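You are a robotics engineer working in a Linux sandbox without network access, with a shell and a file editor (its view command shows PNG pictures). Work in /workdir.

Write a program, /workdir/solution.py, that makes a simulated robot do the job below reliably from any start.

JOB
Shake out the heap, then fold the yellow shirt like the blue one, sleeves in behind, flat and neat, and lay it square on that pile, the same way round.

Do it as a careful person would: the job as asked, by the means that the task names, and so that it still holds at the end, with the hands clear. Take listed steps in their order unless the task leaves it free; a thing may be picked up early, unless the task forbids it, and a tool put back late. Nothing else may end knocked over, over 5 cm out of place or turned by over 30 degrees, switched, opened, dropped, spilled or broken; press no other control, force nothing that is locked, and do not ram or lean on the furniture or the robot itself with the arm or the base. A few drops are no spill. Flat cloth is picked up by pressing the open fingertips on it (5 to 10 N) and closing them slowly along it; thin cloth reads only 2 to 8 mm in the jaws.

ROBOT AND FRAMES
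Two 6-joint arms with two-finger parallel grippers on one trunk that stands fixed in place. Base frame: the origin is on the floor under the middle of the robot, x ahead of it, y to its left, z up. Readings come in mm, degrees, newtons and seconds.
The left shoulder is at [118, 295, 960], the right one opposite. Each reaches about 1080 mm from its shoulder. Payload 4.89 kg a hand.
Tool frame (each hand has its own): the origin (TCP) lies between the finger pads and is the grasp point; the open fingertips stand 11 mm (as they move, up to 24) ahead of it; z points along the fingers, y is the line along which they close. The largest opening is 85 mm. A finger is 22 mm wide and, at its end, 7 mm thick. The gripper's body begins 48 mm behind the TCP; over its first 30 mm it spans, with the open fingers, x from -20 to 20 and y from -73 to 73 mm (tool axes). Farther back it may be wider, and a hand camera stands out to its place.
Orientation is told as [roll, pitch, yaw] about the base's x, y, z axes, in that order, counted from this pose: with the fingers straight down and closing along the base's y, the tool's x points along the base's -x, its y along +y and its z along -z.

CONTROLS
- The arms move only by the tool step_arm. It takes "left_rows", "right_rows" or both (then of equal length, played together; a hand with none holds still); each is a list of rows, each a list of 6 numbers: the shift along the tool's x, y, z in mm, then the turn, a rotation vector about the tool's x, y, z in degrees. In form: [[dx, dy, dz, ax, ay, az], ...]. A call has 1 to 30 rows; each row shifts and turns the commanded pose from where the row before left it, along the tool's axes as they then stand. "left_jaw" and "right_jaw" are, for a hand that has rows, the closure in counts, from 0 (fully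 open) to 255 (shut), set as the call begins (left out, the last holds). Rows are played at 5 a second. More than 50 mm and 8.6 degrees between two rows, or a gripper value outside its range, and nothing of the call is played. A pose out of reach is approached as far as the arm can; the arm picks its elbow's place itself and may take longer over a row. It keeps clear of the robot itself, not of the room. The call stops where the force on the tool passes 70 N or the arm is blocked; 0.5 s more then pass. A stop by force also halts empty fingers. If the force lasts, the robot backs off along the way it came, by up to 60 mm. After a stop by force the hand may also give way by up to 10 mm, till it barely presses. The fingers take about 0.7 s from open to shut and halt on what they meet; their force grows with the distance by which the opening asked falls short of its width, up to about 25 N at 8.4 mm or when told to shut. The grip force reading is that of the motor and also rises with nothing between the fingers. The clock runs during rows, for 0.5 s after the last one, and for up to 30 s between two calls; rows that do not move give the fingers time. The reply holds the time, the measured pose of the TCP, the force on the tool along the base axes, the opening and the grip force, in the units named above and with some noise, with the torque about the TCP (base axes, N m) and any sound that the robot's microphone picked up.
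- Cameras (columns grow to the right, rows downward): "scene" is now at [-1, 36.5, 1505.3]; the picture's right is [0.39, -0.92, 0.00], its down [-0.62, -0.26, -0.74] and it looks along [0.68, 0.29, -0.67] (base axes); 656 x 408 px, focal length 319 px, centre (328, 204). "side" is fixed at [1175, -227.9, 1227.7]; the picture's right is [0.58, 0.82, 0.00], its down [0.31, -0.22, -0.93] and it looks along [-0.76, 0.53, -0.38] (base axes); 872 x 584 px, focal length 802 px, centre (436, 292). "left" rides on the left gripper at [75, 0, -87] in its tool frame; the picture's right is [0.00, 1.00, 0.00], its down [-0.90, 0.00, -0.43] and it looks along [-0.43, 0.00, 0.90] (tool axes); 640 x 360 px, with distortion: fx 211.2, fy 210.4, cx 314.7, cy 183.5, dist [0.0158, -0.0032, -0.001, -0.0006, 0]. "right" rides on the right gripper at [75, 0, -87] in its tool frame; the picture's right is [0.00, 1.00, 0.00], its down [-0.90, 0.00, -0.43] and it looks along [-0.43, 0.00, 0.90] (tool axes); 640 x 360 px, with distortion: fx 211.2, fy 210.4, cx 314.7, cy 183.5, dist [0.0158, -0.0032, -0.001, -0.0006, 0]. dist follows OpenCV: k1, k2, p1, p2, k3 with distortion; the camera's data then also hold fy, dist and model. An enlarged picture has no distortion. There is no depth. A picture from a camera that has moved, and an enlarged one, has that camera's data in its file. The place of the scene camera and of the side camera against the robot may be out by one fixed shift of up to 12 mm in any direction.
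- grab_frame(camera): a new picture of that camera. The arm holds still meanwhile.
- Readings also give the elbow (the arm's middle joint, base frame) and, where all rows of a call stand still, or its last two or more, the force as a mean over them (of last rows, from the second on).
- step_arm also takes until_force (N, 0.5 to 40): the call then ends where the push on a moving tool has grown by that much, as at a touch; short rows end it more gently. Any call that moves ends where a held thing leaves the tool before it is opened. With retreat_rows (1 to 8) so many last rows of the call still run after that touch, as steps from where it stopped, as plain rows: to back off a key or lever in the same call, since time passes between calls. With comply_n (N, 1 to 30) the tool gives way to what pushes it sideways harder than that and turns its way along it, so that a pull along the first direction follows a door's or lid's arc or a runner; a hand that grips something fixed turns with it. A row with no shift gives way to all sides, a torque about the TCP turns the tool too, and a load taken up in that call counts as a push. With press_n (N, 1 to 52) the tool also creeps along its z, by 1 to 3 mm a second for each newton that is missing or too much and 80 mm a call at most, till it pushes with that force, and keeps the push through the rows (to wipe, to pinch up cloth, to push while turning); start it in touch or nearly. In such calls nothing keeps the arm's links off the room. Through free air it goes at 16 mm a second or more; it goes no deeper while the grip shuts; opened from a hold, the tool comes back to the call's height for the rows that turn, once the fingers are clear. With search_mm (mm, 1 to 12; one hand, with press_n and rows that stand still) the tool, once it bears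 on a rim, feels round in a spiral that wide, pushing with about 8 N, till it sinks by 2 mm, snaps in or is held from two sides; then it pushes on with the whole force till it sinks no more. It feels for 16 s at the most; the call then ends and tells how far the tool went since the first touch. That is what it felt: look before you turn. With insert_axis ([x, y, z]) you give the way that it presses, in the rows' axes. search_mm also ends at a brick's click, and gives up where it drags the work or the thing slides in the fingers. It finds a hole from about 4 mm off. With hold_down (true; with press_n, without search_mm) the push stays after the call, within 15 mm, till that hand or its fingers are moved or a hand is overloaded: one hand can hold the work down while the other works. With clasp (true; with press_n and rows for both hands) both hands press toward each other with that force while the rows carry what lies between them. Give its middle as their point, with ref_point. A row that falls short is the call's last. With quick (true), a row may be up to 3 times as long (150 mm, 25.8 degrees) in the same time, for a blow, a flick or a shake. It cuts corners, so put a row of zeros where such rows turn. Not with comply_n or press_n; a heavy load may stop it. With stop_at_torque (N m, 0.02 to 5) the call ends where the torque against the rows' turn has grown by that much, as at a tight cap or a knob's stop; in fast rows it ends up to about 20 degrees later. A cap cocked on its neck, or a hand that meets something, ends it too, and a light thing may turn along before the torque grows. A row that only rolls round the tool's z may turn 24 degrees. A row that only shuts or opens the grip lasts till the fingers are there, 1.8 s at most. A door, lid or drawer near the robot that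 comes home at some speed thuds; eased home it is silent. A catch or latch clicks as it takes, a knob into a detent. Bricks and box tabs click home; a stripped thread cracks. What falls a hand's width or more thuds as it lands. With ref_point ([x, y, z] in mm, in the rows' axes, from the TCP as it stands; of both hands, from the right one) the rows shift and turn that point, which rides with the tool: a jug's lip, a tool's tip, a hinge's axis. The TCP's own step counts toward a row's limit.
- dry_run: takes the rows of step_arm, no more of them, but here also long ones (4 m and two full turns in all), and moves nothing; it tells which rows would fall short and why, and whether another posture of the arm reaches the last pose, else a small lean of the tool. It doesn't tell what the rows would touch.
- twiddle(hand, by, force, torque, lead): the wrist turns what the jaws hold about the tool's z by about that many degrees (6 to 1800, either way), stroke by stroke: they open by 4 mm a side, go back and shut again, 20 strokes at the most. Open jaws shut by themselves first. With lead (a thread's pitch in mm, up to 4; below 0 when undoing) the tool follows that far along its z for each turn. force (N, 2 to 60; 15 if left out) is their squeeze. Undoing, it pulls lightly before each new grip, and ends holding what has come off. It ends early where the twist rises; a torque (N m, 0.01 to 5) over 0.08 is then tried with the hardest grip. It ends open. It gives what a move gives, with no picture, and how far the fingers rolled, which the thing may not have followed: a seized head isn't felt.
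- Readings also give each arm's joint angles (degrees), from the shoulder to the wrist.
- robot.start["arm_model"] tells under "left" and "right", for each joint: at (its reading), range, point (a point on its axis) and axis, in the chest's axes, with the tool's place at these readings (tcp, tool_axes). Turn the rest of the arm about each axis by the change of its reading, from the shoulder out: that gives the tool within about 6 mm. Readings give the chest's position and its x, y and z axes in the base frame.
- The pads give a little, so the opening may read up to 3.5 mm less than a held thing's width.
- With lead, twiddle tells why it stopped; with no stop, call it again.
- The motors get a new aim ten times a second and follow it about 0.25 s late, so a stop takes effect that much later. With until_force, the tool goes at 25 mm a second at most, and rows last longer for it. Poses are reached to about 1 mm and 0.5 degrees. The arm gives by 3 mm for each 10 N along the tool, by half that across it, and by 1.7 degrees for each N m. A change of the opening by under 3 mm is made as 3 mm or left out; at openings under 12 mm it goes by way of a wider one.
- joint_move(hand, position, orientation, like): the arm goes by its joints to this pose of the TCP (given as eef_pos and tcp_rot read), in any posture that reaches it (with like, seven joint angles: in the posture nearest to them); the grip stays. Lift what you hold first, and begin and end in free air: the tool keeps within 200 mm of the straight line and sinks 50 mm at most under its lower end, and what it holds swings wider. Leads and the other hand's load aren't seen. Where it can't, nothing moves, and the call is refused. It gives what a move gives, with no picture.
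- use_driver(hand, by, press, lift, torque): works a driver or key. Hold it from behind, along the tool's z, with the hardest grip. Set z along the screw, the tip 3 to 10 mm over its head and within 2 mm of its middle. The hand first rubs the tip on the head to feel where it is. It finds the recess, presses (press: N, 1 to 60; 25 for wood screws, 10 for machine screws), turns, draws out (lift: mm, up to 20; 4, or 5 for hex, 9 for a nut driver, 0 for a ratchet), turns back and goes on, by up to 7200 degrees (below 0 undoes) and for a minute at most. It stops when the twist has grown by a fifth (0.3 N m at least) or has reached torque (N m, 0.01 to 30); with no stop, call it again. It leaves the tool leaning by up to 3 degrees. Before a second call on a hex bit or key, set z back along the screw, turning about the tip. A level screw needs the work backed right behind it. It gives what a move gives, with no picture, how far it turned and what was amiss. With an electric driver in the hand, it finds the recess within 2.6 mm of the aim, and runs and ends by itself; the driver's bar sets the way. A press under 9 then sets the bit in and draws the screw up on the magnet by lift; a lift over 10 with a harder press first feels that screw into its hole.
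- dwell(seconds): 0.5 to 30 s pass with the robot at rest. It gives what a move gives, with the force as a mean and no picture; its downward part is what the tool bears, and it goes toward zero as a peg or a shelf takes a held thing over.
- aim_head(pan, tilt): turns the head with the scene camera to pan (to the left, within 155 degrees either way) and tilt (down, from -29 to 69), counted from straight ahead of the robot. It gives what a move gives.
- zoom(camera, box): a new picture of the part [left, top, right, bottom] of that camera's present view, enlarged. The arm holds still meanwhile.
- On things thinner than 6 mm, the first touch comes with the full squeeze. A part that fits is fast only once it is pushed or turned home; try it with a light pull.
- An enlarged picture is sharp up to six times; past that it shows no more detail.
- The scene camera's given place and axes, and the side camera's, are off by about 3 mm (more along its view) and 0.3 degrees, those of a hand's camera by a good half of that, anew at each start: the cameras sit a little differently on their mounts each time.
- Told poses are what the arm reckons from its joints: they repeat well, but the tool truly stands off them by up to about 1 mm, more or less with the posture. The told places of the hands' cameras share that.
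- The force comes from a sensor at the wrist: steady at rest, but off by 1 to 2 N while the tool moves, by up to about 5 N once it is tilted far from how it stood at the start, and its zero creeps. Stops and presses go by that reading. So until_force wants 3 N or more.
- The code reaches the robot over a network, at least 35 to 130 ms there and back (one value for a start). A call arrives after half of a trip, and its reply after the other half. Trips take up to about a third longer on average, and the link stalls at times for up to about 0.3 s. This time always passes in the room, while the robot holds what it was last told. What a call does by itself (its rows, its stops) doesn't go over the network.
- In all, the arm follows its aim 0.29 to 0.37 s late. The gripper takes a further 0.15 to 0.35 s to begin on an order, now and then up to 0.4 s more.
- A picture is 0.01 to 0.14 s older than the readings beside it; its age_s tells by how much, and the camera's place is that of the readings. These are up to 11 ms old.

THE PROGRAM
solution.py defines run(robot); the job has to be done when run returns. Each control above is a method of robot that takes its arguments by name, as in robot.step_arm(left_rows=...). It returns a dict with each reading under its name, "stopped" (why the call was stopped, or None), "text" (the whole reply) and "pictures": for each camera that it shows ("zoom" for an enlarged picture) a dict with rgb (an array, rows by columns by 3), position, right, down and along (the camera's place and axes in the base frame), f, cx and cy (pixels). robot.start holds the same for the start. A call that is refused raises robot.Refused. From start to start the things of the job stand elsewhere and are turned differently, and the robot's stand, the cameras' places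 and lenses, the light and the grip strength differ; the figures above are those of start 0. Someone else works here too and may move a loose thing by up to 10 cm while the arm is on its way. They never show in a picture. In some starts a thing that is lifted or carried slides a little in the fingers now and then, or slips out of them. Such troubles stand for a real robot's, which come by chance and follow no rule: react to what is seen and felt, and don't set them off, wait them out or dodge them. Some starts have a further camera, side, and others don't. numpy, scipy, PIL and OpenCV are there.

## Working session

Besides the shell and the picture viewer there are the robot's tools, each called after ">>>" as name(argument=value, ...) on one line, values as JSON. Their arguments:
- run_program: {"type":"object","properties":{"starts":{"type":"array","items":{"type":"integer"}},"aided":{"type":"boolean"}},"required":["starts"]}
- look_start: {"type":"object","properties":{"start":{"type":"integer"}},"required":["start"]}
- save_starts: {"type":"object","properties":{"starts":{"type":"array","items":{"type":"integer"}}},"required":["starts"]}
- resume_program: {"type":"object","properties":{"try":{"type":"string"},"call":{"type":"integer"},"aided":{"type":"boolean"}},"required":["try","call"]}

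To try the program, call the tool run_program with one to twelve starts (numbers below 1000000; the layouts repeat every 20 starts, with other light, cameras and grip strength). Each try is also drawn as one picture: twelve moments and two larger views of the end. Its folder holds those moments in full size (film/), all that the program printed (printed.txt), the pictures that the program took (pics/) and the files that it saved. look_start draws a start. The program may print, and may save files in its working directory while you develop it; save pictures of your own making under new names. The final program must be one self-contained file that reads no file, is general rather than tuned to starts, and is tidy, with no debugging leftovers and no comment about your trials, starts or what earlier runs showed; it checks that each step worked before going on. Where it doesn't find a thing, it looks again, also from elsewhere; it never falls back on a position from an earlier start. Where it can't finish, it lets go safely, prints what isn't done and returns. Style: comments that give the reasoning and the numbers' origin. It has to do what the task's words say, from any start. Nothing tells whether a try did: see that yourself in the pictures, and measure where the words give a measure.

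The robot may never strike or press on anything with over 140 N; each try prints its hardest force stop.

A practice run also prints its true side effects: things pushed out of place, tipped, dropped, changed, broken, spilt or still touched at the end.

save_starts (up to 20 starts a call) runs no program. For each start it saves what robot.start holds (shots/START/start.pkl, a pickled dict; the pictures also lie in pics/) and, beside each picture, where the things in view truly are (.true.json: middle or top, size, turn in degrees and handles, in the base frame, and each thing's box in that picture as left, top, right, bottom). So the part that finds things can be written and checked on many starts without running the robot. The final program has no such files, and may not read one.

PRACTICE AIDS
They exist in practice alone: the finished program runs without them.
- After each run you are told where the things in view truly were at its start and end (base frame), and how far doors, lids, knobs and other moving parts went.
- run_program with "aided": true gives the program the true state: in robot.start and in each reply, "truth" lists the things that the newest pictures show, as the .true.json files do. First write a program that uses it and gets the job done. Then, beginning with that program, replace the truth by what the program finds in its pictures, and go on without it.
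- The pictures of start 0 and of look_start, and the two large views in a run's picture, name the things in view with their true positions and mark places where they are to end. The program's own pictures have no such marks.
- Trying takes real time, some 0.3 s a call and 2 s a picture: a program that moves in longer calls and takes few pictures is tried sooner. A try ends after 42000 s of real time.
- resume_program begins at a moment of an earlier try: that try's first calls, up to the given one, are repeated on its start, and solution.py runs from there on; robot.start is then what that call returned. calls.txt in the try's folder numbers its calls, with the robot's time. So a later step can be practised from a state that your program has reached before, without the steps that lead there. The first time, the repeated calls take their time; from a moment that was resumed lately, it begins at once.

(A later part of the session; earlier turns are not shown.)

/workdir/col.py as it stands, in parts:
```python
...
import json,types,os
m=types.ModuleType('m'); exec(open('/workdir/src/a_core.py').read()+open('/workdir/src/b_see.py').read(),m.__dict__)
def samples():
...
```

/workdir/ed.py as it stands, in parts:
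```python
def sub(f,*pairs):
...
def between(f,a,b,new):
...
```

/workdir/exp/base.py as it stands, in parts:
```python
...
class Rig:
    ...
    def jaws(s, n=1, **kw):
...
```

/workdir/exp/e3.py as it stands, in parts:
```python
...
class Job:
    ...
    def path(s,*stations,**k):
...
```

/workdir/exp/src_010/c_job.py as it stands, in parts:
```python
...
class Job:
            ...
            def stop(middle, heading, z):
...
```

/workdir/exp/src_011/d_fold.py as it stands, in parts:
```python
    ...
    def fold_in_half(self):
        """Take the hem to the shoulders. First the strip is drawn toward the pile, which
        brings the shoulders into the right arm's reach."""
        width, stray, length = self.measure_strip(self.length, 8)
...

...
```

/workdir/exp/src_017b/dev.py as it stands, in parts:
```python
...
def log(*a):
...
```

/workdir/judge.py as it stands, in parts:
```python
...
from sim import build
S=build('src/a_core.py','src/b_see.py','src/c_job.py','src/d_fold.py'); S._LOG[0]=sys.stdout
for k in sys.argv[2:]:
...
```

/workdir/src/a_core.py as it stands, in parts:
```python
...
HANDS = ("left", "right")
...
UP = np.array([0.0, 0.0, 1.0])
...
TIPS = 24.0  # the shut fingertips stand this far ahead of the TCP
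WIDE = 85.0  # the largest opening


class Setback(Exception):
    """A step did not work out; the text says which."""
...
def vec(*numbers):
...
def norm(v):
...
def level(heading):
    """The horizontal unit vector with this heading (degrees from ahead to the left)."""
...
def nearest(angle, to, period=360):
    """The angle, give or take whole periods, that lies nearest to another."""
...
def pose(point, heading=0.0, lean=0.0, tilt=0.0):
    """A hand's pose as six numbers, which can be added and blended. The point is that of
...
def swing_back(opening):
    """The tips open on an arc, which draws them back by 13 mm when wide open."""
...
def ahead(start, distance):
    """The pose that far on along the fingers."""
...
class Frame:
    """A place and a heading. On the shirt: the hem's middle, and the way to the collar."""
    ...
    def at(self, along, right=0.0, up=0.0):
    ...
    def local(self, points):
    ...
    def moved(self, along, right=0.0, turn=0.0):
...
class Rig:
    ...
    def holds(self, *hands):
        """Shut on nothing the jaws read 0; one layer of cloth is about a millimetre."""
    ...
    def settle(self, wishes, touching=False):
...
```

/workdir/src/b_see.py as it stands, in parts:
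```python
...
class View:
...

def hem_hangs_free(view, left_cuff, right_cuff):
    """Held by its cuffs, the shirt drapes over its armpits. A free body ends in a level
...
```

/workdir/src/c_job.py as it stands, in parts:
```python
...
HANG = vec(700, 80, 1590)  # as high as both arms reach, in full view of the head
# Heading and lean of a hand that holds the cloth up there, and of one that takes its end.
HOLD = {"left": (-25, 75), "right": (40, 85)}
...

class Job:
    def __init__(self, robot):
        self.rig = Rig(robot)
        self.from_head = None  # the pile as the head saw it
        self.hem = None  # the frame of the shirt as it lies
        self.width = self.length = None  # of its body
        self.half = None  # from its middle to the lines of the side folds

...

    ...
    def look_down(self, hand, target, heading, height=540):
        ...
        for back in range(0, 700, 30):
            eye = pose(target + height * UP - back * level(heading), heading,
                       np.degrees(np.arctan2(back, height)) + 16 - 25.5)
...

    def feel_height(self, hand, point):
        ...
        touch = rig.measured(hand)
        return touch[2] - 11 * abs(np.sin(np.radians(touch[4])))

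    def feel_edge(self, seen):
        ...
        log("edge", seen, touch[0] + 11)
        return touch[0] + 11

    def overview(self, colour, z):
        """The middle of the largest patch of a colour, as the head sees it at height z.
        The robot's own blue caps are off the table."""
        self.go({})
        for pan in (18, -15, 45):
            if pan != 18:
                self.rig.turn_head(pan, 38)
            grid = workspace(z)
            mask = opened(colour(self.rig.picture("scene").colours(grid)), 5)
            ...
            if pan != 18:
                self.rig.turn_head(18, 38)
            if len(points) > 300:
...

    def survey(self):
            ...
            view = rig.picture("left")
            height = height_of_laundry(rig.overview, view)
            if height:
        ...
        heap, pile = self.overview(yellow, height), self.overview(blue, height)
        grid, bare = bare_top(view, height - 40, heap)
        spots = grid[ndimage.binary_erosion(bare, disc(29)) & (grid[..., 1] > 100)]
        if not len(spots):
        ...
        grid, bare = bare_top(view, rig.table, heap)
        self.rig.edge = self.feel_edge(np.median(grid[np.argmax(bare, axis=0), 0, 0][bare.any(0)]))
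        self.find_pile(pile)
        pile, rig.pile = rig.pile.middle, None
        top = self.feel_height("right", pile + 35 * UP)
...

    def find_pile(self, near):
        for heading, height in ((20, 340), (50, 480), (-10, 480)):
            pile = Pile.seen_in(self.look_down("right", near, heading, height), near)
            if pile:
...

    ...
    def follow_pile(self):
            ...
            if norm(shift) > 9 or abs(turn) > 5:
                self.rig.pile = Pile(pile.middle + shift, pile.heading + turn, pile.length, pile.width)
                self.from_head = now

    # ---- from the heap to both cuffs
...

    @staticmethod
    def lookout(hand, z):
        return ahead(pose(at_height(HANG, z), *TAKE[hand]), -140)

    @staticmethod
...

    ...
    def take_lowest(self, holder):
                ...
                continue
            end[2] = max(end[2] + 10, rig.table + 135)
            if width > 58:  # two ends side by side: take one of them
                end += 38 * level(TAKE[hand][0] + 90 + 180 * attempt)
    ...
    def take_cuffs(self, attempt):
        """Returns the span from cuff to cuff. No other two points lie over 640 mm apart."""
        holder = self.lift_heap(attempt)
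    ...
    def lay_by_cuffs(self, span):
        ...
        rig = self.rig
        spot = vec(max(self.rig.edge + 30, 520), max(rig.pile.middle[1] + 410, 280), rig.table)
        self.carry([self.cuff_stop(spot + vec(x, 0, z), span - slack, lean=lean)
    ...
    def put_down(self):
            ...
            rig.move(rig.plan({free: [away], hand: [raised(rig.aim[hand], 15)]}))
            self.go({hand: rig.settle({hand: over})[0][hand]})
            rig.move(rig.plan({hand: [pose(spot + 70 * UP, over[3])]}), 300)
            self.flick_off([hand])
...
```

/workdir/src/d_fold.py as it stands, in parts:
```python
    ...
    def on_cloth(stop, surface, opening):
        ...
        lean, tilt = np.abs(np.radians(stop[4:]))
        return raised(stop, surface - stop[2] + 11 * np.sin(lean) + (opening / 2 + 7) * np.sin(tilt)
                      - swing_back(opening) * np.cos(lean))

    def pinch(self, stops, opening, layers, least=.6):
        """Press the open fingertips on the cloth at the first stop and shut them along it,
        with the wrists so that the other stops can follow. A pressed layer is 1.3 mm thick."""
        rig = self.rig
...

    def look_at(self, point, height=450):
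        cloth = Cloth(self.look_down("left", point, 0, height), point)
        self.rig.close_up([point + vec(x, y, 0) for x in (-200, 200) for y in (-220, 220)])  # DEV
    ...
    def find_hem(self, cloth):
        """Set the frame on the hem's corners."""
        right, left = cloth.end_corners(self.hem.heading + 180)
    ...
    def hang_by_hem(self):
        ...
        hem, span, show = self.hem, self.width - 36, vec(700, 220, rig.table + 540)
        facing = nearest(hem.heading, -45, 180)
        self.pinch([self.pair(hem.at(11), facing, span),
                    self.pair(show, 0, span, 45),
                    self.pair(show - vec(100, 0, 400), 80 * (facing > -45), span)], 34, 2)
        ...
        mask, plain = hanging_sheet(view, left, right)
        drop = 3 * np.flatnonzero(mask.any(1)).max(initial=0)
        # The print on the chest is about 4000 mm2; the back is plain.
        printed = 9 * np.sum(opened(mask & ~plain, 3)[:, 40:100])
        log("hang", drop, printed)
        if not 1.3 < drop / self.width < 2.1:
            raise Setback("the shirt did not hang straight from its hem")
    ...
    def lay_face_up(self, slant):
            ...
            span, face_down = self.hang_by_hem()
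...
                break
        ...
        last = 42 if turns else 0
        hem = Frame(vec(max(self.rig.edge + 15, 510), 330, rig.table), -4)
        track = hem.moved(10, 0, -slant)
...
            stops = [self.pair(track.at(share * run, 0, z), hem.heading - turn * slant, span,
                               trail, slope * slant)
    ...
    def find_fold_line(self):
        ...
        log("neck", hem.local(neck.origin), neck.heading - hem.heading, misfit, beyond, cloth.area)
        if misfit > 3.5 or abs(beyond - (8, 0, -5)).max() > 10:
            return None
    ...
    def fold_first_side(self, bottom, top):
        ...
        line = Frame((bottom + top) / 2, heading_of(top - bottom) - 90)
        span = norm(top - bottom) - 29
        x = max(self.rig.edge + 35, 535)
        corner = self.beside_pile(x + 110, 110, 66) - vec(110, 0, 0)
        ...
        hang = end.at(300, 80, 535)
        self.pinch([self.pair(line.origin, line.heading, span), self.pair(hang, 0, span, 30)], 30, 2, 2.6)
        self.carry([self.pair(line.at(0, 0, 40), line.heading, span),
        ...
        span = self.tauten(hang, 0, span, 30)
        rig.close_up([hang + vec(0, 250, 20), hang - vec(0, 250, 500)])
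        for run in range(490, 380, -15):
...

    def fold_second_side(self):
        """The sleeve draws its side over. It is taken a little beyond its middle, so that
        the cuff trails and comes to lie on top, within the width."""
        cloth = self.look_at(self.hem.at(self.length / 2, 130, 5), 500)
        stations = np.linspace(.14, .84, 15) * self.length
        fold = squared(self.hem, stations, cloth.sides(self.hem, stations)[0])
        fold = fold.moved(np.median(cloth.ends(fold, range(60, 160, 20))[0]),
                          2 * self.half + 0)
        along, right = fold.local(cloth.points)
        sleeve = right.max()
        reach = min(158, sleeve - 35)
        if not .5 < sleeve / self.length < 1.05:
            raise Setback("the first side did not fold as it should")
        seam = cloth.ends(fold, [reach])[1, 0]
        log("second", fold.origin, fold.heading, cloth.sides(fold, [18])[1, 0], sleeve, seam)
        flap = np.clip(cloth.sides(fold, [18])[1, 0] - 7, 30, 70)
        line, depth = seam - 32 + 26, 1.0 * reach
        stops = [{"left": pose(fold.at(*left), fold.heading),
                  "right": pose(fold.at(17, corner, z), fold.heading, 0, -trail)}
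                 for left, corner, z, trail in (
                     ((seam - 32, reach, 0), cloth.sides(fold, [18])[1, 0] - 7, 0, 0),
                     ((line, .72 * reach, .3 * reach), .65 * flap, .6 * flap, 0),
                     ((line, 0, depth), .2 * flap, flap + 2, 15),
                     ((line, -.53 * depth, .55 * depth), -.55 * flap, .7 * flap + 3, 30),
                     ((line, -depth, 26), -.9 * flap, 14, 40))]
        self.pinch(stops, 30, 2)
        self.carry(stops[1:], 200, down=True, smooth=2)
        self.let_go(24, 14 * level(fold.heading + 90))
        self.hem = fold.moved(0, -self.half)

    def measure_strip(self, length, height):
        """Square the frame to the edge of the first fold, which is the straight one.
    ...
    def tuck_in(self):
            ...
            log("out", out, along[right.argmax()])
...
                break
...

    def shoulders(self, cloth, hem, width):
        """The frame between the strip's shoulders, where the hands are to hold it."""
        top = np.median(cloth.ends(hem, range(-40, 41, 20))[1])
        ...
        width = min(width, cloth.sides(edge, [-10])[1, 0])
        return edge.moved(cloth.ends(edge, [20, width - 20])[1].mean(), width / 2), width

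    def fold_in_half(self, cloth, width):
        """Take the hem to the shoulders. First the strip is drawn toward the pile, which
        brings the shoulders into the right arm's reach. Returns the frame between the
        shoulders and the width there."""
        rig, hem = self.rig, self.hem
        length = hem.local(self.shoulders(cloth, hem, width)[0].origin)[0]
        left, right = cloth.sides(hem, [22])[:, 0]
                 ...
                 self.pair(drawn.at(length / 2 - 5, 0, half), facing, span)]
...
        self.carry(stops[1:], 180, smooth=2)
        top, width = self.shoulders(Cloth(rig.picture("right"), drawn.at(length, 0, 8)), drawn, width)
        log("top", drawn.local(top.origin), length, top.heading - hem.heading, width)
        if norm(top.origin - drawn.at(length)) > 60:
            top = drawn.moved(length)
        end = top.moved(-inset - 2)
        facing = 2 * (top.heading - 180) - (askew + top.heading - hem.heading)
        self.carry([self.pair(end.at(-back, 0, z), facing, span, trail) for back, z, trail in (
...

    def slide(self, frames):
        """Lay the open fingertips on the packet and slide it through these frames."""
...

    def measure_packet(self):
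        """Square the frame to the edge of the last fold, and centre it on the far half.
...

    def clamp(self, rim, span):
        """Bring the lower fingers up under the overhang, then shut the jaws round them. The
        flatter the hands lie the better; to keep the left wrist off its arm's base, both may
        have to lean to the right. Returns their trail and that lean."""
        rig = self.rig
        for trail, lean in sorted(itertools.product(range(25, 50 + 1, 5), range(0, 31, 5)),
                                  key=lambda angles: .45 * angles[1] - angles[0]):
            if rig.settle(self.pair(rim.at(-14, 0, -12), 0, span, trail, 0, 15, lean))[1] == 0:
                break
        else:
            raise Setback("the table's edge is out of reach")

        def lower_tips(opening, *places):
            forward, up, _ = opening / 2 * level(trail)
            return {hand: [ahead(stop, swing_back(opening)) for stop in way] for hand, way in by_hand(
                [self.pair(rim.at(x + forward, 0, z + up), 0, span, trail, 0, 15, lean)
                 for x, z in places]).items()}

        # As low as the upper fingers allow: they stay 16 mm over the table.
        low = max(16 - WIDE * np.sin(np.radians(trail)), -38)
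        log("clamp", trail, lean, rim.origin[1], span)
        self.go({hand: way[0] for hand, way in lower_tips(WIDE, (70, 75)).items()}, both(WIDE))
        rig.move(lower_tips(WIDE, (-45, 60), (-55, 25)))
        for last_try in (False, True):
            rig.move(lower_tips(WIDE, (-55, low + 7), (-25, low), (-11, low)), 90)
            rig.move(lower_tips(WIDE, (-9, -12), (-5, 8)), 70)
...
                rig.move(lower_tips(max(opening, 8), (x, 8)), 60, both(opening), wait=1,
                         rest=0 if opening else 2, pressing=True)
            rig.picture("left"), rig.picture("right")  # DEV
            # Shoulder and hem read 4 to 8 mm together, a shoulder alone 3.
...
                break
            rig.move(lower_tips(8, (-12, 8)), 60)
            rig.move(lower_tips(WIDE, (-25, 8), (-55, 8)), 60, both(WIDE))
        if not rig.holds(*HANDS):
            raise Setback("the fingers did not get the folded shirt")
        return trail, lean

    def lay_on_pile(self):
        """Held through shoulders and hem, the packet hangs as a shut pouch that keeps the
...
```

```bash
cd /workdir && python3 - <<'E'
from ed import *
f='src/c_job.py'
sub(f,
('''class Job:
''','''class Job:
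    """The steps of the job. Each raises Setback where it finds that it did not work."""

'''),
('''        self.half = None  # from its middle to the lines of the side folds''','''        self.half = None  # from its middle to the line of a side fold'''),
('''            eye = pose(target + height * UP - back * level(heading), heading,''','''            # The camera sits at (75, 0, -87) on the tool and looks 25.5 degrees inward.
            eye = pose(target + height * UP - back * level(heading), heading,'''),
('''        return touch[2] - 11 * abs(np.sin(np.radians(touch[4])))''','''        return touch[2] - FINGER / 2 * abs(np.sin(np.radians(touch[4])))'''),
('''        return touch[0] + 11
''','''        return touch[0] + FINGER / 2
'''),
('''        The robot's own blue caps are off the table."""''','''        Blue that runs out of the workspace is a cap on the robot's own arm."""'''),
('''        for pan in (18, -15, 45):
            if pan != 18:
                self.rig.turn_head(pan, 38)''','''        for aside in (0, -33, 27):
            if aside:
                self.rig.turn_head(*GAZE + (aside, 0))'''),
('''            if pan != 18:
                self.rig.turn_head(18, 38)
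            if len(points) > 300:''','''            if aside:
                self.rig.turn_head(*GAZE)
            if len(points) > 300:  # 75 cm2, a quarter of a folded shirt'''),
('''        rig.turn_head(18, 38)''','''        rig.turn_head(*GAZE)'''),
('''# Heading and lean of a hand that holds''','''GAZE = vec(18, 38)  # the head's pan and tilt that show the table and what hangs over it
# Heading and lean of a hand that holds'''),
('''        grid, bare = bare_top(view, height - 40, heap)
''','''        # The table is felt 70 mm clear of all things, near where the left hand waits.
        grid, bare = bare_top(view, height - 40, heap)
'''),
('''        self.rig.edge = self.feel_edge''','''        rig.edge = self.feel_edge'''),
('''        self.find_pile(pile)
        pile, rig.pile''','''        # The pile's size in a picture depends on its height, so it is measured once more.
        self.find_pile(pile)
        pile, rig.pile'''),
('''    def find_pile(self, near):
''','''    def find_pile(self, near):
        """Measure the pile with the right hand's camera, if need be from elsewhere."""
'''),
('''                self.rig.pile = Pile(pile.middle + shift, pile.heading + turn, pile.length, pile.width)
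''','''                self.rig.pile = Pile(pile.middle + shift, pile.heading + turn,
                                     pile.length, pile.width)
'''),
('''    def lookout(hand, z):
''','''    def lookout(hand, z):
        """Where a hand waits, with its camera on the hanging cloth at height z."""
'''),
('''            end[2] = max(end[2] + 10, rig.table + 135)
''','''            end[2] = max(end[2] + 10, rig.table + 135)  # the hand's camera needs that room
'''),
('''        """Returns the span from cuff to cuff. No other two points lie over 640 mm apart."""''',
'''        """Returns the span from cuff to cuff, which is about 700 mm. No other two points of
        the shirt lie over 640 mm apart."""'''),
('''        spot = vec(max(self.rig.edge + 30, 520), max(rig.pile.middle[1] + 410, 280), rig.table)''',
'''        # Half the span and the pile's half width to its left, so that no sleeve lands on it.
        spot = vec(max(rig.edge + 30, 520), max(rig.pile.middle[1] + 410, 280), rig.table)'''),
('''            self.go({hand: rig.settle({hand: over})[0][hand]})
''','''            self.go(rig.settle({hand: over})[0] or {hand: over})
'''))
sub('src/a_core.py',('''WIDE = 85.0  # the largest opening
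''','''WIDE = 85.0  # the largest opening
FINGER = 22.0  # a finger's width; it is 7 mm thick
'''))
f='src/d_fold.py'
sub(f,
('''        return raised(stop, surface - stop[2] + 11 * np.sin(lean) + (opening / 2 + 7) * np.sin(tilt)
                      - swing_back(opening) * np.cos(lean))''','''        return raised(stop, surface - stop[2] + FINGER / 2 * np.sin(lean)
                      + (opening / 2 + 7) * np.sin(tilt) - swing_back(opening) * np.cos(lean))'''),
('''so that the other stops can follow. A pressed layer is 1.3 mm thick."""''','''so that the other stops can follow. A layer lies 1.3 mm thick. A hand
        that has less than `least` in its jaws tries again, wider and harder."""'''),
('''    def look_at(self, point, height=450):
''','''    def look_at(self, point, height):
'''),
('''        """Set the frame on the hem's corners."""''','''        """Set the frame on the hem's corners. Returns its width, which is about 260 mm."""'''),
('''        facing = nearest(hem.heading, -45, 180)
''','''        facing = nearest(hem.heading, -45, 180)
        # The fingers' full width just comes onto the hem, 18 mm in from each corner.
'''),
('''        if not 1.3 < drop / self.width < 2.1:''','''        if not 1.3 < drop / self.width < 2.1:  # the body's length, up to that with the sleeves'''),
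('if not face_down and turns >= 0:','if not face_down:'),
('''max(self.rig.edge + 15, 510)''','''max(rig.edge + 15, 510)'''),
('''        for run in range(500, 300, -20):
''','''        for run in range(500, 300, -20):  # the longest draw that the arms can reach
'''),
('''        if misfit > 3.5 or''','''        # A clear shoulder fits to about 1.5 mm and slopes as NECKLINE does.
        if misfit > 3.5 or'''),
('''        span = norm(top - bottom) - 29
        x = max(self.rig.edge + 35, 535)''','''        span = norm(top - bottom) - FINGER - 7
        x = max(rig.edge + 35, 535)'''),
('''        self.pinch([self.pair(line.origin, line.heading, span), self.pair(hang, 0, span, 30)], 30, 2, 2.6)''',
'''        # Front and back, both doubled, read 3.1 to 4.5 mm; held by less, the hem hangs crooked.
        self.pinch([self.pair(line.origin, line.heading, span), self.pair(hang, 0, span, 30)],
                   30, 2, least=3.05)'''),
('''        rig.close_up([hang + vec(0, 250, 20), hang - vec(0, 250, 500)])''','''        rig.close_up([hang + vec(0, 250, 20), hang - vec(0, 250, 500)])  # DEV'''))
between(f,'    def fold_second_side','    def measure_strip','''    def fold_second_side(self):
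        """The sleeve draws its side over, while the other hand brings the hem's corner. It is
        taken a little beyond its middle, so that the cuff trails and comes to lie on top."""
        cloth = self.look_at(self.hem.at(self.length / 2, 130, 5), 500)
        stations = np.linspace(.14, .84, 15) * self.length
        fold = squared(self.hem, stations, cloth.sides(self.hem, stations)[0])
        fold = fold.moved(np.median(cloth.ends(fold, range(60, 160, 20))[0]), 2 * self.half + 2)
        sleeve = fold.local(cloth.points)[1].max()
        bow = np.ptp(cloth.ends(fold, [-160, -5])[0])  # under 10 mm on a straight hem
        log("second", fold.origin, fold.heading, cloth.sides(fold, [18])[1, 0], sleeve, bow)
        if not .5 < sleeve / self.length < 1.05 or bow > 23:
            raise Setback("the first side did not fold as it should")
        reach = min(1.68 * self.half, sleeve - 35)  # so it ends 30 mm short of the first fold
        middle = cloth.ends(fold, [reach])[1, 0] - 32  # the sleeve is 65 mm wide there
        corner = cloth.sides(fold, [18])[1, 0] - 7
        # It goes a little toward the collar, to keep its bulk out of the last fold.
        flap, line = np.clip(corner, 30, 70), middle + 15
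        stops = [{"left": pose(fold.at(*left), fold.heading),
                  "right": pose(fold.at(17, right, z), fold.heading, 0, -trail)}
                 for left, right, z, trail in (
                     ((middle, reach, 0), corner, 0, 0),
                     ((line, .72 * reach, .3 * reach), .65 * flap, .6 * flap, 0),
                     ((line, 0, reach), .2 * flap, flap + 2, 15),
                     ((line, -.53 * reach, .55 * reach), -.55 * flap, .7 * flap + 3, 30),
                     ((line, -reach, 26), -.9 * flap, 14, 40))]
        self.pinch(stops, 30, 2)
        self.carry(stops[1:], 200, down=True, smooth=2)
        self.let_go(24, 14 * level(fold.heading + 90))
        self.hem = fold.moved(0, -self.half)

''')
sub(f,
('''            if out < 16 or attempt == 3 - 1:''','''            if out < 16 or attempt == 2:  # the task allows 15 mm'''),
('''        self.pinch(stops + [self.pair(drawn.at(length - 30, 0, 26), facing, span)], 30, 3)
        self.carry(stops[1:], 180, smooth=2)
        top, width = self.shoulders(Cloth(rig.picture("right"), drawn.at(length, 0, 8)), drawn, width)
''','''        self.pinch(stops + [self.pair(drawn.at(length - 30, 0, 26), facing, span)], 30, 3)
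        self.carry(stops[1:], 180, smooth=2)
        # From the top of the way, a look shows where the shoulders have got to.
        cloth = Cloth(rig.picture("right"), drawn.at(length, 0, 8))
        top, width = self.shoulders(cloth, drawn, width)
'''),
('''        brings the shoulders into the right arm's reach. Returns the frame between the
        shoulders and the width there."""''','''        brings the shoulders into the right arm's reach."""'''),
('''        facing = 2 * (top.heading - 180) -''','''        # Folding mirrors a slanting hem.
        facing = 2 * (top.heading - 180) -'''),
('''        """The frame between the strip's shoulders, where the hands are to hold it."""''','''        """The frame between the strip's shoulders."""'''),
('''    def shoulders(self, cloth''','''    @staticmethod
    def shoulders(cloth'''),
('''[1].mean(), width / 2), width
''','''[1].mean(), width / 2)
'''),
('self.shoulders(cloth, hem, width)[0].origin','self.shoulders(cloth, hem, width).origin'),
('top, width = self.shoulders','top = self.shoulders'))
between(f,'    def slide(','    def measure_packet','''    # ---- onto the pile

    def slide(self, frames):
        """Press the open fingertips on the packet and slide it through these frames. They grip
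        the cloth better than the table does."""
        rig = self.rig
        stops = [self.pair(frame.at(0, 0, 8), frame.heading - 180, 110, splay=12)
                 for frame in frames]
        ways = rig.plan(by_hand(stops), touching=range(len(stops)), empty=True)
        if not ways:
            raise Setback("the shirt lies out of reach")
        self.go({hand: raised(way[0], 55) for hand, way in ways.items()}, both(50))
        rig.move({hand: way[:1] for hand, way in ways.items()}, 90, pressing=True)
        rig.play({hand: np.array([rig.aim[hand]] * 4) for hand in HANDS}, press_n=6)
        rig.move({hand: [raised(stop, rig.aim[hand][2] - stop[2]) for stop in way[1:]]
                  for hand, way in ways.items()}, 110, smooth=2, pressing=True)
        rig.move({hand: [raised(rig.aim[hand], 55)] for hand in HANDS}, 150)

''')
s=open(f).read()
s=s[:s.index('    def clamp(')]+'''    def clamp(self, rim, span):
        """Bring the lower fingers up under the overhang, then shut the jaws round them. The
        flatter the hands lie the better; to keep the left wrist off its arm's base, both may
        have to lean to the right. Returns their trail, splay and lean."""
        rig = self.rig
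        for trail, splay, lean in sorted(
                itertools.product(range(25, 51, 5), (15, 9), range(0, 31, 5)),
                key=lambda angles: .45 * angles[2] - angles[0]):
            if rig.settle(self.pair(rim.at(-14, 0, -12), 0, span, trail, 0, splay, lean))[1] == 0:
                break
        else:
            raise Setback("the table's edge is out of reach")

        def lower_tips(opening, *places):
            """The ways on which the lower fingertips pass these (x, z) from the edge."""
            forward, up, _ = opening / 2 * level(trail)
            ways = by_hand([self.pair(rim.at(x + forward, 0, z + up), 0, span, trail, 0, splay,
                                      lean) for x, z in places])
            return {hand: [ahead(stop, swing_back(opening)) for stop in way]
                    for hand, way in ways.items()}

        # As low as the upper fingers allow: they stay 16 mm over the table.
        low = max(16 - WIDE * np.sin(np.radians(trail)), -38)
        log("clamp", trail, splay, lean, rim.origin[1], span)
        self.go({hand: way[0] for hand, way in lower_tips(WIDE, (70, 75)).items()}, both(WIDE))
        rig.move(lower_tips(WIDE, (-45, 60), (-55, 25)))
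        for last_try in (False, True):
            rig.move(lower_tips(WIDE, (-55, low + 7), (-25, low), (-11, low)), 90)
            rig.move(lower_tips(WIDE, (-9, -12), (-5, 8)), 70)
            for opening, x in ((56, -4), (28, -2), (0, 2)):
                rig.move(lower_tips(max(opening, 8), (x, 8)), 60, both(opening), wait=1,
                         rest=0 if opening else 2, pressing=True)
            # Shoulder and hem read 4 to 8 mm together, a shoulder alone 3.
            if last_try or sum(map(rig.opening, HANDS)) > 7.8:
                break
            rig.move(lower_tips(8, (-12, 8)), 60)  # draw it out farther
            rig.move(lower_tips(WIDE, (-25, 8), (-55, 8)), 60, both(WIDE))
        if not rig.holds(*HANDS):
            raise Setback("the fingers did not get the folded shirt")
        return trail, splay, lean

    def lay_on_pile(self):
        """Held through shoulders and hem, the packet hangs as a shut pouch that keeps the
        sleeves in. Drawn out over the pile from the fold to the collar, it turns face up."""
        rig = self.rig
        span = np.clip(self.bring_to_edge() - 38, 112, 150)  # outside the collar's 100 mm
        rim = Frame(vec(rig.edge, self.hem.at(.3 * self.length)[1], rig.table), 0)
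        held = self.hem.origin[0] - rig.edge + 3  # from the fingertips to the fold
        self.find_pile(rig.pile.middle)
        steep, splay, lean = self.clamp(rim, span)

        def hold(point, facing, trail):
            return self.pair(point, facing, span, trail, 0, splay if trail > 0 else 15,
                             lean if trail > 0 else 0)

        high = rim.at(max(held, 560 - rig.edge), -30, held + 110)
        self.carry([hold(rim.at(18, 0, 50), 0, .8 * steep),
                    hold(rim.at(held - 35, 0, held), 0, 15), hold(high, 0, 5)],
                   200, smooth=4, rest=1)
        view = rig.close_up([high + vec(0, 170, 30), high - vec(0, 170, 330)])
        mask, _ = hanging_sheet(view, rig.aim["left"][:3], rig.aim["right"][:3])
        if drop_of(mask) > 1.55 * held:
            raise Setback("the folded shirt fell open in the air")
        self.follow_pile()
        pile = Frame(rig.pile.middle, rig.pile.heading)
        # 38 mm of it are in the jaws. The fold touches down 14 mm early, to be drawn straight.
        last = (held - 38) / 2
        near = last - held - 14
        self.carry([hold((high + pile.at(near, 0, held + 60)) / 2, pile.heading / 2, 0),
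                    hold(pile.at(near - 5, 0, held + 40), pile.heading, 0)], 200, smooth=4)
        self.carry([hold(pile.at(along, 0, z), pile.heading, trail) for along, z, trail in (
            (near, held - 4, 0), (near + .45 * held, .72 * held, -15), (last - 18, 48, -30),
            (last, 22, -30))], 150, smooth=2)
        self.let_go(36, 45 * level(pile.heading))

    def pat_flat(self):
        """The sleeves have sunk into the fold and keep it round. Pats down to 12 mm, which
        take under 10 N, settle them; a stroke would drag the shirt or the pile along."""
        rig = self.rig
        pile = Frame(rig.pile.middle, rig.pile.heading)
        stops = [self.pair(pile.at(along, right, z), pile.heading, 104, splay=12)
                 for along, right in ((-55, -18), (-55, 18), (-25, 18), (-25, -18))
                 for z in (58, 12, 58)]
        ways = rig.plan(by_hand(stops), touching=range(len(stops)), empty=True)
        if ways:
            self.go({hand: way[0] for hand, way in ways.items()}, both(30))
            for first in range(0, len(stops), 3):
                rig.move({hand: way[max(first - 1, 0):first + 2] for hand, way in ways.items()},
                         130, rest=1, pressing=True)
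            rig.move({hand: way[-1:] for hand, way in ways.items()}, 130)

    def inspect(self):
        """Look at the result and take the hands away."""
        view = self.look_down("right", self.rig.pile.middle, 20, 350)
        self.go({})
        self.rig.close_up([self.rig.pile.middle + vec(x, y, 0) for x in (-150, 150) for y in (-150, 150)])  # DEV
        fault = fault_on_pile(view, self.rig.pile)
        if fault:
            raise Setback(fault)

    # ---- all in order

    def fold_and_stack(self):
        self.half = self.rig.pile.width / 2 + 4  # the round of a side fold takes up 4 mm
        for slant in (10, 18, 14):
            self.lay_face_up(slant)
            line = self.find_fold_line()
            if line:
                break
        else:
            raise Setback("the shoulder did not come to lie clear")
        self.fold_first_side(*line)
        self.fold_second_side()
        self.fold_in_half(*self.tuck_in())
        self.lay_on_pile()
        self.pat_flat()
        self.inspect()

    def attempt(self, number):
        if not self.rig.pile:
            self.survey()
        self.follow_pile()
        span = self.take_cuffs(number)
        self.shake_out(span)
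        self.follow_pile()
        self.lay_by_cuffs(span)
        self.fold_and_stack()


def run(robot):
    """Whatever goes wrong, the shirt is a heap again at worst, so the job begins afresh."""
    job = Job(robot)
    for number in range(7):
        try:
            job.attempt(number)
            print("The yellow shirt lies folded on the pile.")
            return
        except (Setback, robot.Refused) as setback:
            print(f"Setback: {setback}.")
            log(_tb.format_exc())
        try:
            job.put_down()
        except (Setback, robot.Refused):
            log(_tb.format_exc())
            job.rig.grip(both(WIDE))
        if job.rig.reading["clock"] > 720:  # an attempt takes four minutes
            break
    print("Not done: the yellow shirt does not lie neatly folded on the pile.")
'''
open(f,'w').write(s)
sub(f,('''        drop = 3 * np.flatnonzero(mask.any(1)).max(initial=0)
''','''        drop = drop_of(mask)
'''))
sub('src/b_see.py',('''def hem_hangs_free''','''def drop_of(sheet):
    """How far down a hanging sheet reaches."""
    return 3 * np.flatnonzero(sheet.any(1)).max(initial=0)


def hem_hangs_free'''))
E
cat > final.sh <<'E'
#!/bin/bash
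cd /workdir; cat src/a_core.py src/b_see.py src/c_job.py src/d_fold.py | python3 -c "
import sys,re
s=sys.stdin.read()
s=re.sub(r'(?m)^ *log\(\"strip\".*\n.*\n','',s)
s=re.sub(r'(?m)^ *log\(.*\n|^.*# DEV\n','',s)
sys.stdout.write(s)" > ${1:-solution.py}
E
chmod +x final.sh; ./final.sh /tmp/final.py; awk 'length>100{print FILENAME": "FNR": "length}' /tmp/final.py; python3 -m pyflakes /tmp/final.py 2>&1 | head; wc -l /tmp/final.py; : > src/vars.py; cat reach.py; sed -n 90,135p sim.py | cut -c1-260
```

```text
python3.13: No module named pyflakes
1577 /tmp/final.py
"""whole program, kinematics only; cloth states replayed from a recorded own-sim run. reach.py rec | reach.py [k=v,..] [layouts]"""
from simtest import *
import mock,re
J=[0]
def caller():
    f=sys._getframe(); o=[]
    while f: o.append(f.f_code.co_name); f=f.f_back
    return next((n for n in o if n in('hang_by_hem','find_fold_line','fold_second_side','tuck_in','fold_in_half','bring_to_edge','clamp','inspect')),None),'look_down' in o,J[0].hem is not None and J[0].hem.heading>140
def frame(f): return np.array([lv(f.heading),lv(f.heading+90),(0,0,1)])
def rec():
    S.VAR["slant"]=16; m=Sim(3,c=16,mut=.35); j=ready(S,m); hem=S.vec(672,359,730); m.c.flat(hem[:2],183,1); m.dwell(.2); j.hem=S.Frame(hem,0); D={}; J[0]=j; pic=j.rig.picture; cu=j.rig.close_up
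    def spy(c): D[caller()]=(m.c.X[:,:3]-j.hem.origin)@frame(j.hem).T; return pic(c)
    def spy2(p):
        if sys._getframe(1).f_code.co_name=='hang_by_hem': D['hang']=m.c.X[:,:3].copy()
        return cu(p)
    j.rig.picture=spy; j.rig.close_up=spy2; j.fold(); pickle.dump(D,open('/tmp/replay.pkl','wb')); print(list(D))
class Replay(Sim):
    def step_arm(s,**k): r=Mock.step_arm(s,**k); s.q=dict(s.p); s.w={h:r[h+'_gripper_width'] for h in H}; return r
    def render(s,*a): return Sim.render(s,*a) if s.late else Mock.render(s,*a)
def hook(j,m,i):
    if not S.V('drop',0): return
    import copy; play=j.rig.play
    def spy(*a,**k):
        o=play(*a,**k); m2=Mock(i); m2.p=dict(m.p); m2.r=copy.deepcopy({a:b for a,b in m.r.items() if a!='pictures'}); j2=copy.copy(j); j2.rig=r=copy.copy(j.rig); del r.play; r.robot=m2; r.aim=dict(r.aim); r.jaws=dict(r.jaws)
        if S.V('drop',0) in H: r.jaws[S.V('drop',0)]=1
        try: j2.put_down()
        except Exception as e: print(i,'DROP',[x.name for x in traceback.extract_stack() if x.filename=='solution.py'][-3:],repr(e)[:40],[f.line[:28] for f in traceback.extract_tb(e.__traceback__)][1:2],*[re.sub(r'\.\d+','',l)[:150] for l in open(f'/tmp/mock{i}.txt').read().split('\n') if l.startswith('WHY')][-1:],flush=True)
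        return o
    j.rig.play=spy
def go(i):
    D=pickle.load(open('/tmp/replay.pkl','rb')); S.VAR.update(VAR); m=Replay(i,c=16); m.late=False; S._LOG[0]=open(f'/tmp/mock{i}.txt','w'); j=S.Job(S._Spy(m)); pic=j.rig.picture; cu=j.rig.close_up; n=[S.V('up',1)<0]; J[0]=j; rs=np.random.RandomState(i+100*S.V('seed',0)); t=time.process_time()
    def spy(c):
        k=caller()
        if k[0]: m.late=True; f=j.hem.moved(*rs.uniform(-1,1,3)*(12,12,4)*S.V('noise',1)*k[1]*(1-.7*k[2])); m.c.X[:,:3]=D[k]@frame(f)+f.origin
        return pic(c)
    def spy2(p):
        if sys._getframe(1).f_code.co_name=='lay_on_pile': m.c.X[:,0]+=3000
        if sys._getframe(1).f_code.co_name=='hang_by_hem':
            m.c.X[:,:3]=D['hang']
            if n[0]: n[0]=False; m.c.X[:,:2]=(1400,440)-m.c.X[:,:2]
        return cu(p)
    j.rig.picture=spy; j.rig.close_up=spy2; j.tauten=lambda a,b,span,c:span+11; hook(j,m,i); S.fault_on_pile=lambda *a:None
    try: j.survey(); span=j.take_cuffs(0); j.shake_out(span); j.lay_by_cuffs(span); j.fold(); print(i,'ok',m.r['clock'],'cpu',round(time.process_time()-t-m.cpu,1),flush=True)
    except Exception as e:
        print(i,repr(e),[f.name+':%d'%f.lineno for f in traceback.extract_tb(e.__traceback__)][2:],*[re.sub(r'\.\d+','',l)[:200] for l in open(f'/tmp/mock{i}.txt').read().split('\n') if l.startswith('WHY')][-1:],flush=True)
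if __name__=='__main__':
    if sys.argv[1:]==['rec']: rec()
    else: VAR=eval('dict(%s)'%','.join(a for a in sys.argv[1:] if '=' in a)); pmap(go,[int(a) for a in sys.argv[1:] if '=' not in a] or range(20))
    def render(s,c,size,name):
        t0=time.process_time(); im=np.zeros((*size,3),np.uint8); im[:]=(85,65,55); A=np.array([c['right'],c['down'],c['along']]).T
        def poly(P,col):
            Q=(np.array(P,float)-c['position'])@A; out=[]
            for a,b in zip(Q,np.roll(Q,-1,0)):
                if a[2]>20: out.append(a)
                if (a[2]>20)!=(b[2]>20): out.append(a+(b-a)*(20-a[2])/(b[2]-a[2]))
            if out: o=np.array(out); cv2.fillConvexPoly(im,cv2.convexHull(np.int32(16*(o[:,:2]/o[:,2:]*c['f']+[c['cx'],c['cy']]))),col,cv2.LINE_8,4)
        E=EDGE[s.i]; poly([(E,-300,730),(E+810,-300,730),(E+810,940,730),(E,940,730)],(80,85,68))
        poly(s.pm+(s.pile-s.pm)*.96,(60,85,130)); poly([s.pm+60*lv(s.ph)+14*lv(60*k) for k in range(6)],(45,65,100))
        Q=(s.c.X[:,:3]-c['position'])@A; Q[:,:2]=Q[:,:2]/np.maximum(Q[:,2:],1)*c['f']+[c['cx'],c['cy']]; _,Z=s.c.draw(im,Q,None,.7)
        for b in s.boxes()[[0,1,3,4]]:
            q=(b[0,:3]-c['position'])@A
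            if q[2]<150: poly([b[0,:3]+(b[4,:3]*np.array(g))@b[1:4,:3] for g in((1,1,1),(1,-1,1),(-1,-1,1),(-1,1,1),(1,1,-1),(1,-1,-1),(-1,-1,-1),(-1,1,-1))],(30,28,28))
        s.cpu+=time.process_time()-t0; s.last=im
        return dict(pictures={name:dict(c,rgb=im)},truth=[dict(name='yellow shirt',own_corners=[s.c.at(130,t).round().tolist() for t in(-330,330)]),s.T['folded blue shirt']])
    def s1(s,hem,hd,up=-1):
        """as laid by the cuffs, yoke on top"""
        c=s.c; c.flat(hem[:2],hd,up); a,t=c.R.T; line=np.maximum(a-205,0)+0*t; r=7-up*c.lay*.95; f=lv(hd)
        sl=(abs(t)>152); th=np.clip((a-195)/7,0,np.pi); A=np.minimum(a,195)+r*np.sin(th)-np.maximum(a-217,0); z=739-r*np.cos(th)
        A[sl]=412-a[sl]; z[sl]=739+r[sl]; c.X[:,:3]+=(a-A)[:,None]*f; c.X[:,2]=z; s.dwell(.6)
def build(*files):
    src=''.join(open('/workdir/'+f).read() for f in (*files,'src/dev.py'))+'\nT0=0; LIMIT=1e12\n'; import linecache
    linecache.cache['solution.py']=(len(src),None,src.splitlines(True),'solution.py')
    S=types.ModuleType('S'); sys.modules['S']=S; exec(compile(src,'solution.py','exec'),S.__dict__); S._LOG[0]=open('/dev/null','w'); return S
def ready(S,m,cls='Job',log=None):
    if log: S._LOG[0]=open(log,'w')
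    j=getattr(S,cls)(S._Spy(m)); j.rig.table=730.; j.rig.edge=EDGE[m.i]+0.; j.rig.pile=S.Pile(m.pm.copy(),m.ph,183.,180.); j.rig.turn_head(18,38); j.from_head=j.rig.pile; j.follow_pile=lambda:0; return j
def pmap(f,items):
    import multiprocessing as mp
    cv2.setNumThreads(0)
    with mp.get_context('fork').Pool(2) as p: return p.map(f,items,1)
```

```bash
cd /workdir && export OMP_NUM_THREADS=1 OPENBLAS_NUM_THREADS=1; sed -i 's/j\.fold()/j.fold_and_stack()/g' reach.py; ls /tmp/replay.pkl; time timeout 560 python3 reach.py seed=1 2>&1 | cut -c1-250 | sort -n | paste - - - - ; grep -h '^clamp' /tmp/mock*.txt | cut -d' ' -f2-4 | tr '\n' ';'
```

```text
/tmp/replay.pkl
0 AttributeError("'Rig' object has no attribute 'overview'") []	1 AttributeError("'Rig' object has no attribute 'overview'") []	2 AttributeError("'Rig' object has no attribute 'overview'") []	3 AttributeError("'Rig' object has no attribute 'overview'") []
4 AttributeError("'Rig' object has no attribute 'overview'") []	5 AttributeError("'Rig' object has no attribute 'overview'") []	6 AttributeError("'Rig' object has no attribute 'overview'") []	7 AttributeError("'Rig' object has no attribute 'overview'") []
8 AttributeError("'Rig' object has no attribute 'overview'") []	9 AttributeError("'Rig' object has no attribute 'overview'") []	10 AttributeError("'Rig' object has no attribute 'overview'") []	11 AttributeError("'Rig' object has no attribute 'overview'") []
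12 AttributeError("'Rig' object has no attribute 'overview'") []	13 AttributeError("'Rig' object has no attribute 'overview'") []	14 AttributeError("'Rig' object has no attribute 'overview'") []	15 AttributeError("'Rig' object has no attribute 'overview'") []
16 AttributeError("'Rig' object has no attribute 'overview'") []	17 AttributeError("'Rig' object has no attribute 'overview'") []	18 AttributeError("'Rig' object has no attribute 'overview'") []	19 AttributeError("'Rig' object has no attribute 'overview'") []
real	0m1.835s
user	0m2.623s
sys	0m0.118s
```

```bash
cd /workdir && export OMP_NUM_THREADS=1 OPENBLAS_NUM_THREADS=1; sed -i 's/rig\.overview/rig.head_view/' src/c_job.py; time timeout 560 python3 reach.py seed=1 2>&1 | cut -c1-250 | sort -n | paste - - - - ; grep -h '^clamp' /tmp/mock*.txt | cut -d' ' -f2-4 | tr '\n' ';'
```

```text
0 ok 193.2 cpu 0.9	1 ok 192.8 cpu 0.9	2 ok 192.9 cpu 0.9	3 ok 193.2 cpu 0.9
4 ok 193.8 cpu 0.8	5 ok 193.2 cpu 0.9	6 ok 192.8 cpu 0.9	7 ok 193.2 cpu 0.9
8 ok 192.2 cpu 0.9	9 ok 193.2 cpu 0.8	10 ok 192.9 cpu 0.9	11 ok 193.0 cpu 0.9
12 ok 191.4 cpu 1.0	13 ok 207.2 cpu 1.0	14 ok 194.2 cpu 1.0	15 ok 192.8 cpu 0.9
16 ok 193.2 cpu 0.9	17 ok 192.2 cpu 1.0	18 ok 192.2 cpu 0.9	19 ok 193.2 cpu 0.9
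50 15 0;40 9 0;40 9 10;30 9 0;35 9 5;40 9 5;40 9 5;40 9 5;40 9 0;35 9 10;40 9 0;40 9 0;40 9 0;50 15 0;50 15 0;35 9 0;40 9 0;50 15 0;35 9 0;50 15 0;
real	0m14.457s
user	0m27.146s
sys	0m0.985s
```

```bash
cd /workdir && export OMP_NUM_THREADS=1 OPENBLAS_NUM_THREADS=1; for a in seed=2 seed=3 seed=4,up=-1 seed=5,drop=1; do timeout 250 python3 reach.py $a 2>&1 | grep -v " ok " | cut -c1-250 | head -5; done; cat > /tmp/c9.py <<'E'
import sys; sys.path.insert(0,'/workdir')
from col import *
# the balanced masks against the plain ones on every real picture
o=[]
for d in sorted(glob.glob('runs/01[57]_start*')):
    first={}
    for w,f in shots(d):
        cam=f.split('_')[-1][:-4].replace('zoom','scene'); p=load(f); v=m.View(p,first.get(cam)); first[cam]=v.cast
        a=m.largest(m.opened(m.yellow(v.rgb),3)); b=m.largest(m.opened(m.coloured(m.View(p,np.ones(3)).rgb,(33,62),.47),3))
        if b.sum()>800 and 'glance' not in w: o.append((round((a&b).sum()/(a|b).sum(),2),round(a.sum()/b.sum(),2),f,w.split('>')[-1],v,a,b) if (a&b).sum()/(a|b).sum()<.97 else (1,))
o.sort(key=lambda x:x[0]); print(len(o),sum(x[0]<1 for x in o)); ims=[]
for x in o[:9]:
    print(x[:4]); v,a,b=x[4:]; im=np.clip(v.rgb[...,::-1]*320,0,255).astype(np.uint8).copy()
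    for mk,col in((b,(0,255,0)),(a,(255,0,255))): cv2.drawContours(im,cv2.findContours(mk.astype(np.uint8),1,1)[0],-1,col,1)
    ims.append(cv2.resize(im,(520,320)))
sheet(ims,3,'v/a.png')
E
python3 /tmp/c9.py
```

```text
1088 250
(np.float64(0.0), np.float64(1.71), 'runs/017_start53/pics/011_scene.png', 'turn_head')
(np.float64(0.0), np.float64(1.53), 'runs/017_start53/pics/012_scene.png', 'overview')
(np.float64(0.0), np.float64(1.66), 'runs/017_start53/pics/032_scene.png', 'turn_head')
(np.float64(0.0), np.float64(1.62), 'runs/017_start53/pics/033_scene.png', 'overview')
(np.float64(0.0), np.float64(1.63), 'runs/017_start53/pics/052_scene.png', 'turn_head')
(np.float64(0.0), np.float64(1.57), 'runs/017_start53/pics/053_scene.png', 'overview')
(np.float64(0.0), np.float64(1.69), 'runs/017_start53/pics/072_scene.png', 'turn_head')
(np.float64(0.0), np.float64(1.64), 'runs/017_start53/pics/073_scene.png', 'overview')
(np.float64(0.0), np.float64(1.68), 'runs/017_start53/pics/092_scene.png', 'turn_head')
```

View /workdir/v/a.png

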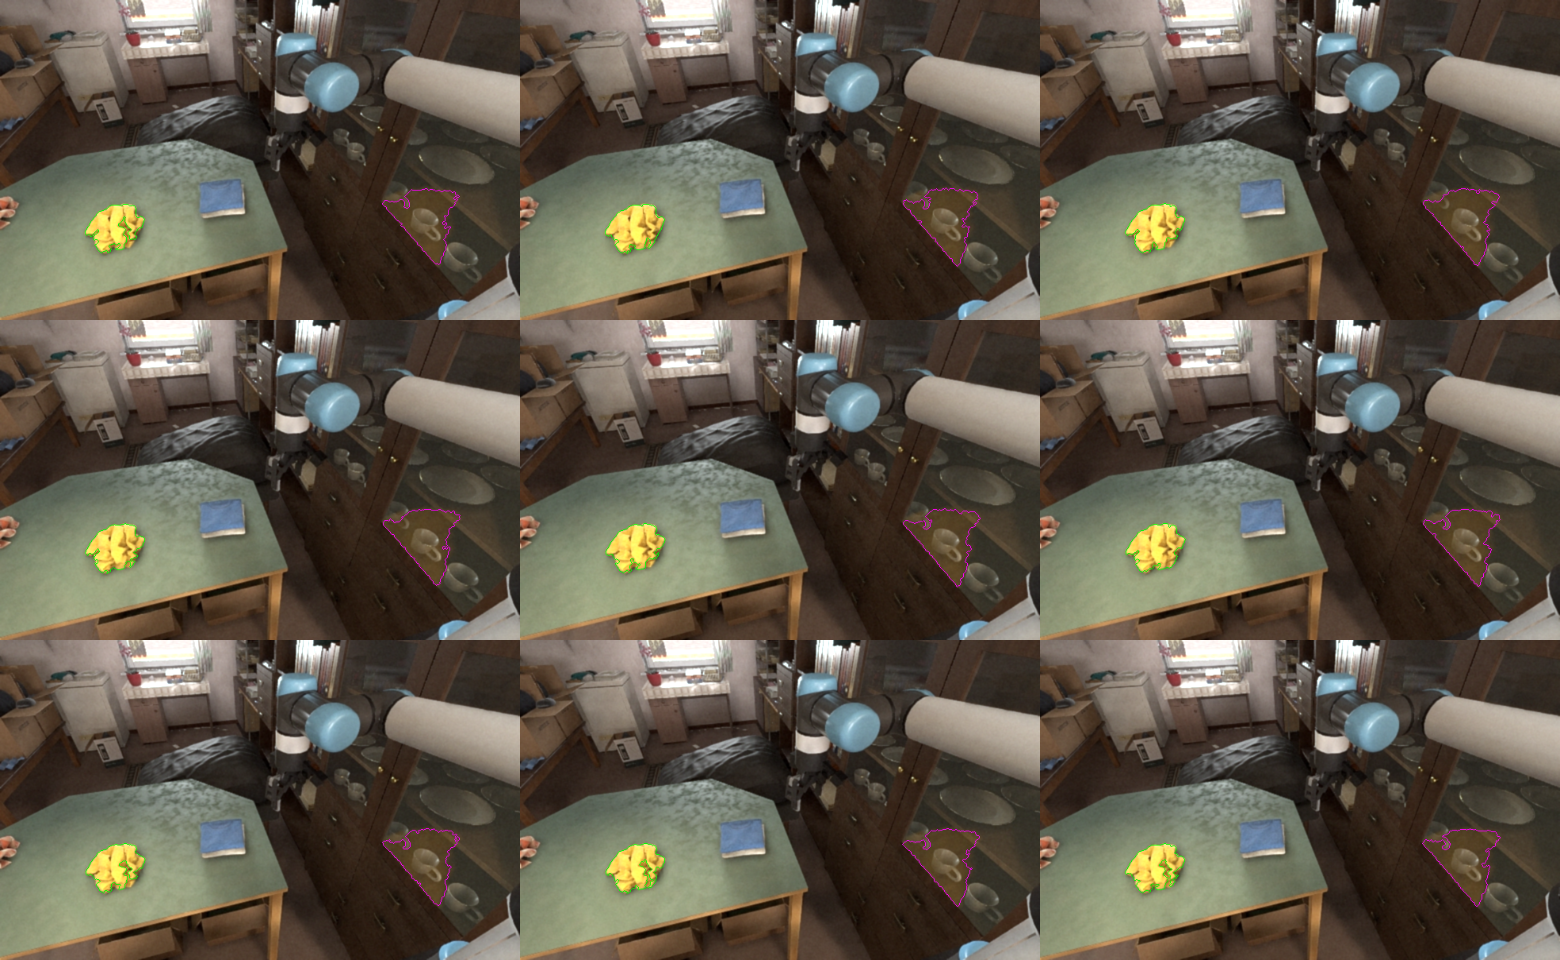

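```bash
cd /workdir && export OMP_NUM_THREADS=1; sed -i "s/and 'glance' not in w:/and 'glance' not in w and 'start53' not in d and '_scene' not in f:/" /tmp/c9.py; python3 /tmp/c9.py | sed 's/np.float64//g'
```

```text
881 120
((0.77), (1.29), 'runs/017_start44/pics/137_zoom.png', 'look_at')
((0.8), (0.8), 'runs/017_start55/pics/198_right.png', 'look_down')
((0.8), (0.8), 'runs/017_start55/pics/258_right.png', 'look_down')
((0.81), (1.23), 'runs/017_start44/pics/180_zoom.png', 'inspect')
((0.83), (0.83), 'runs/017_start43/pics/172_right.png', 'look_down')
((0.86), (0.86), 'runs/017_start47/pics/005_left.png', 'survey')
((0.87), (0.9), 'runs/015_start39/pics/157_zoom.png', 'inspect')
((0.88), (0.91), 'runs/015_start22/pics/148_zoom.png', 'lay_on_pile')
((0.88), (1.14), 'runs/017_start44/pics/032_left.png', 'look_down')
```

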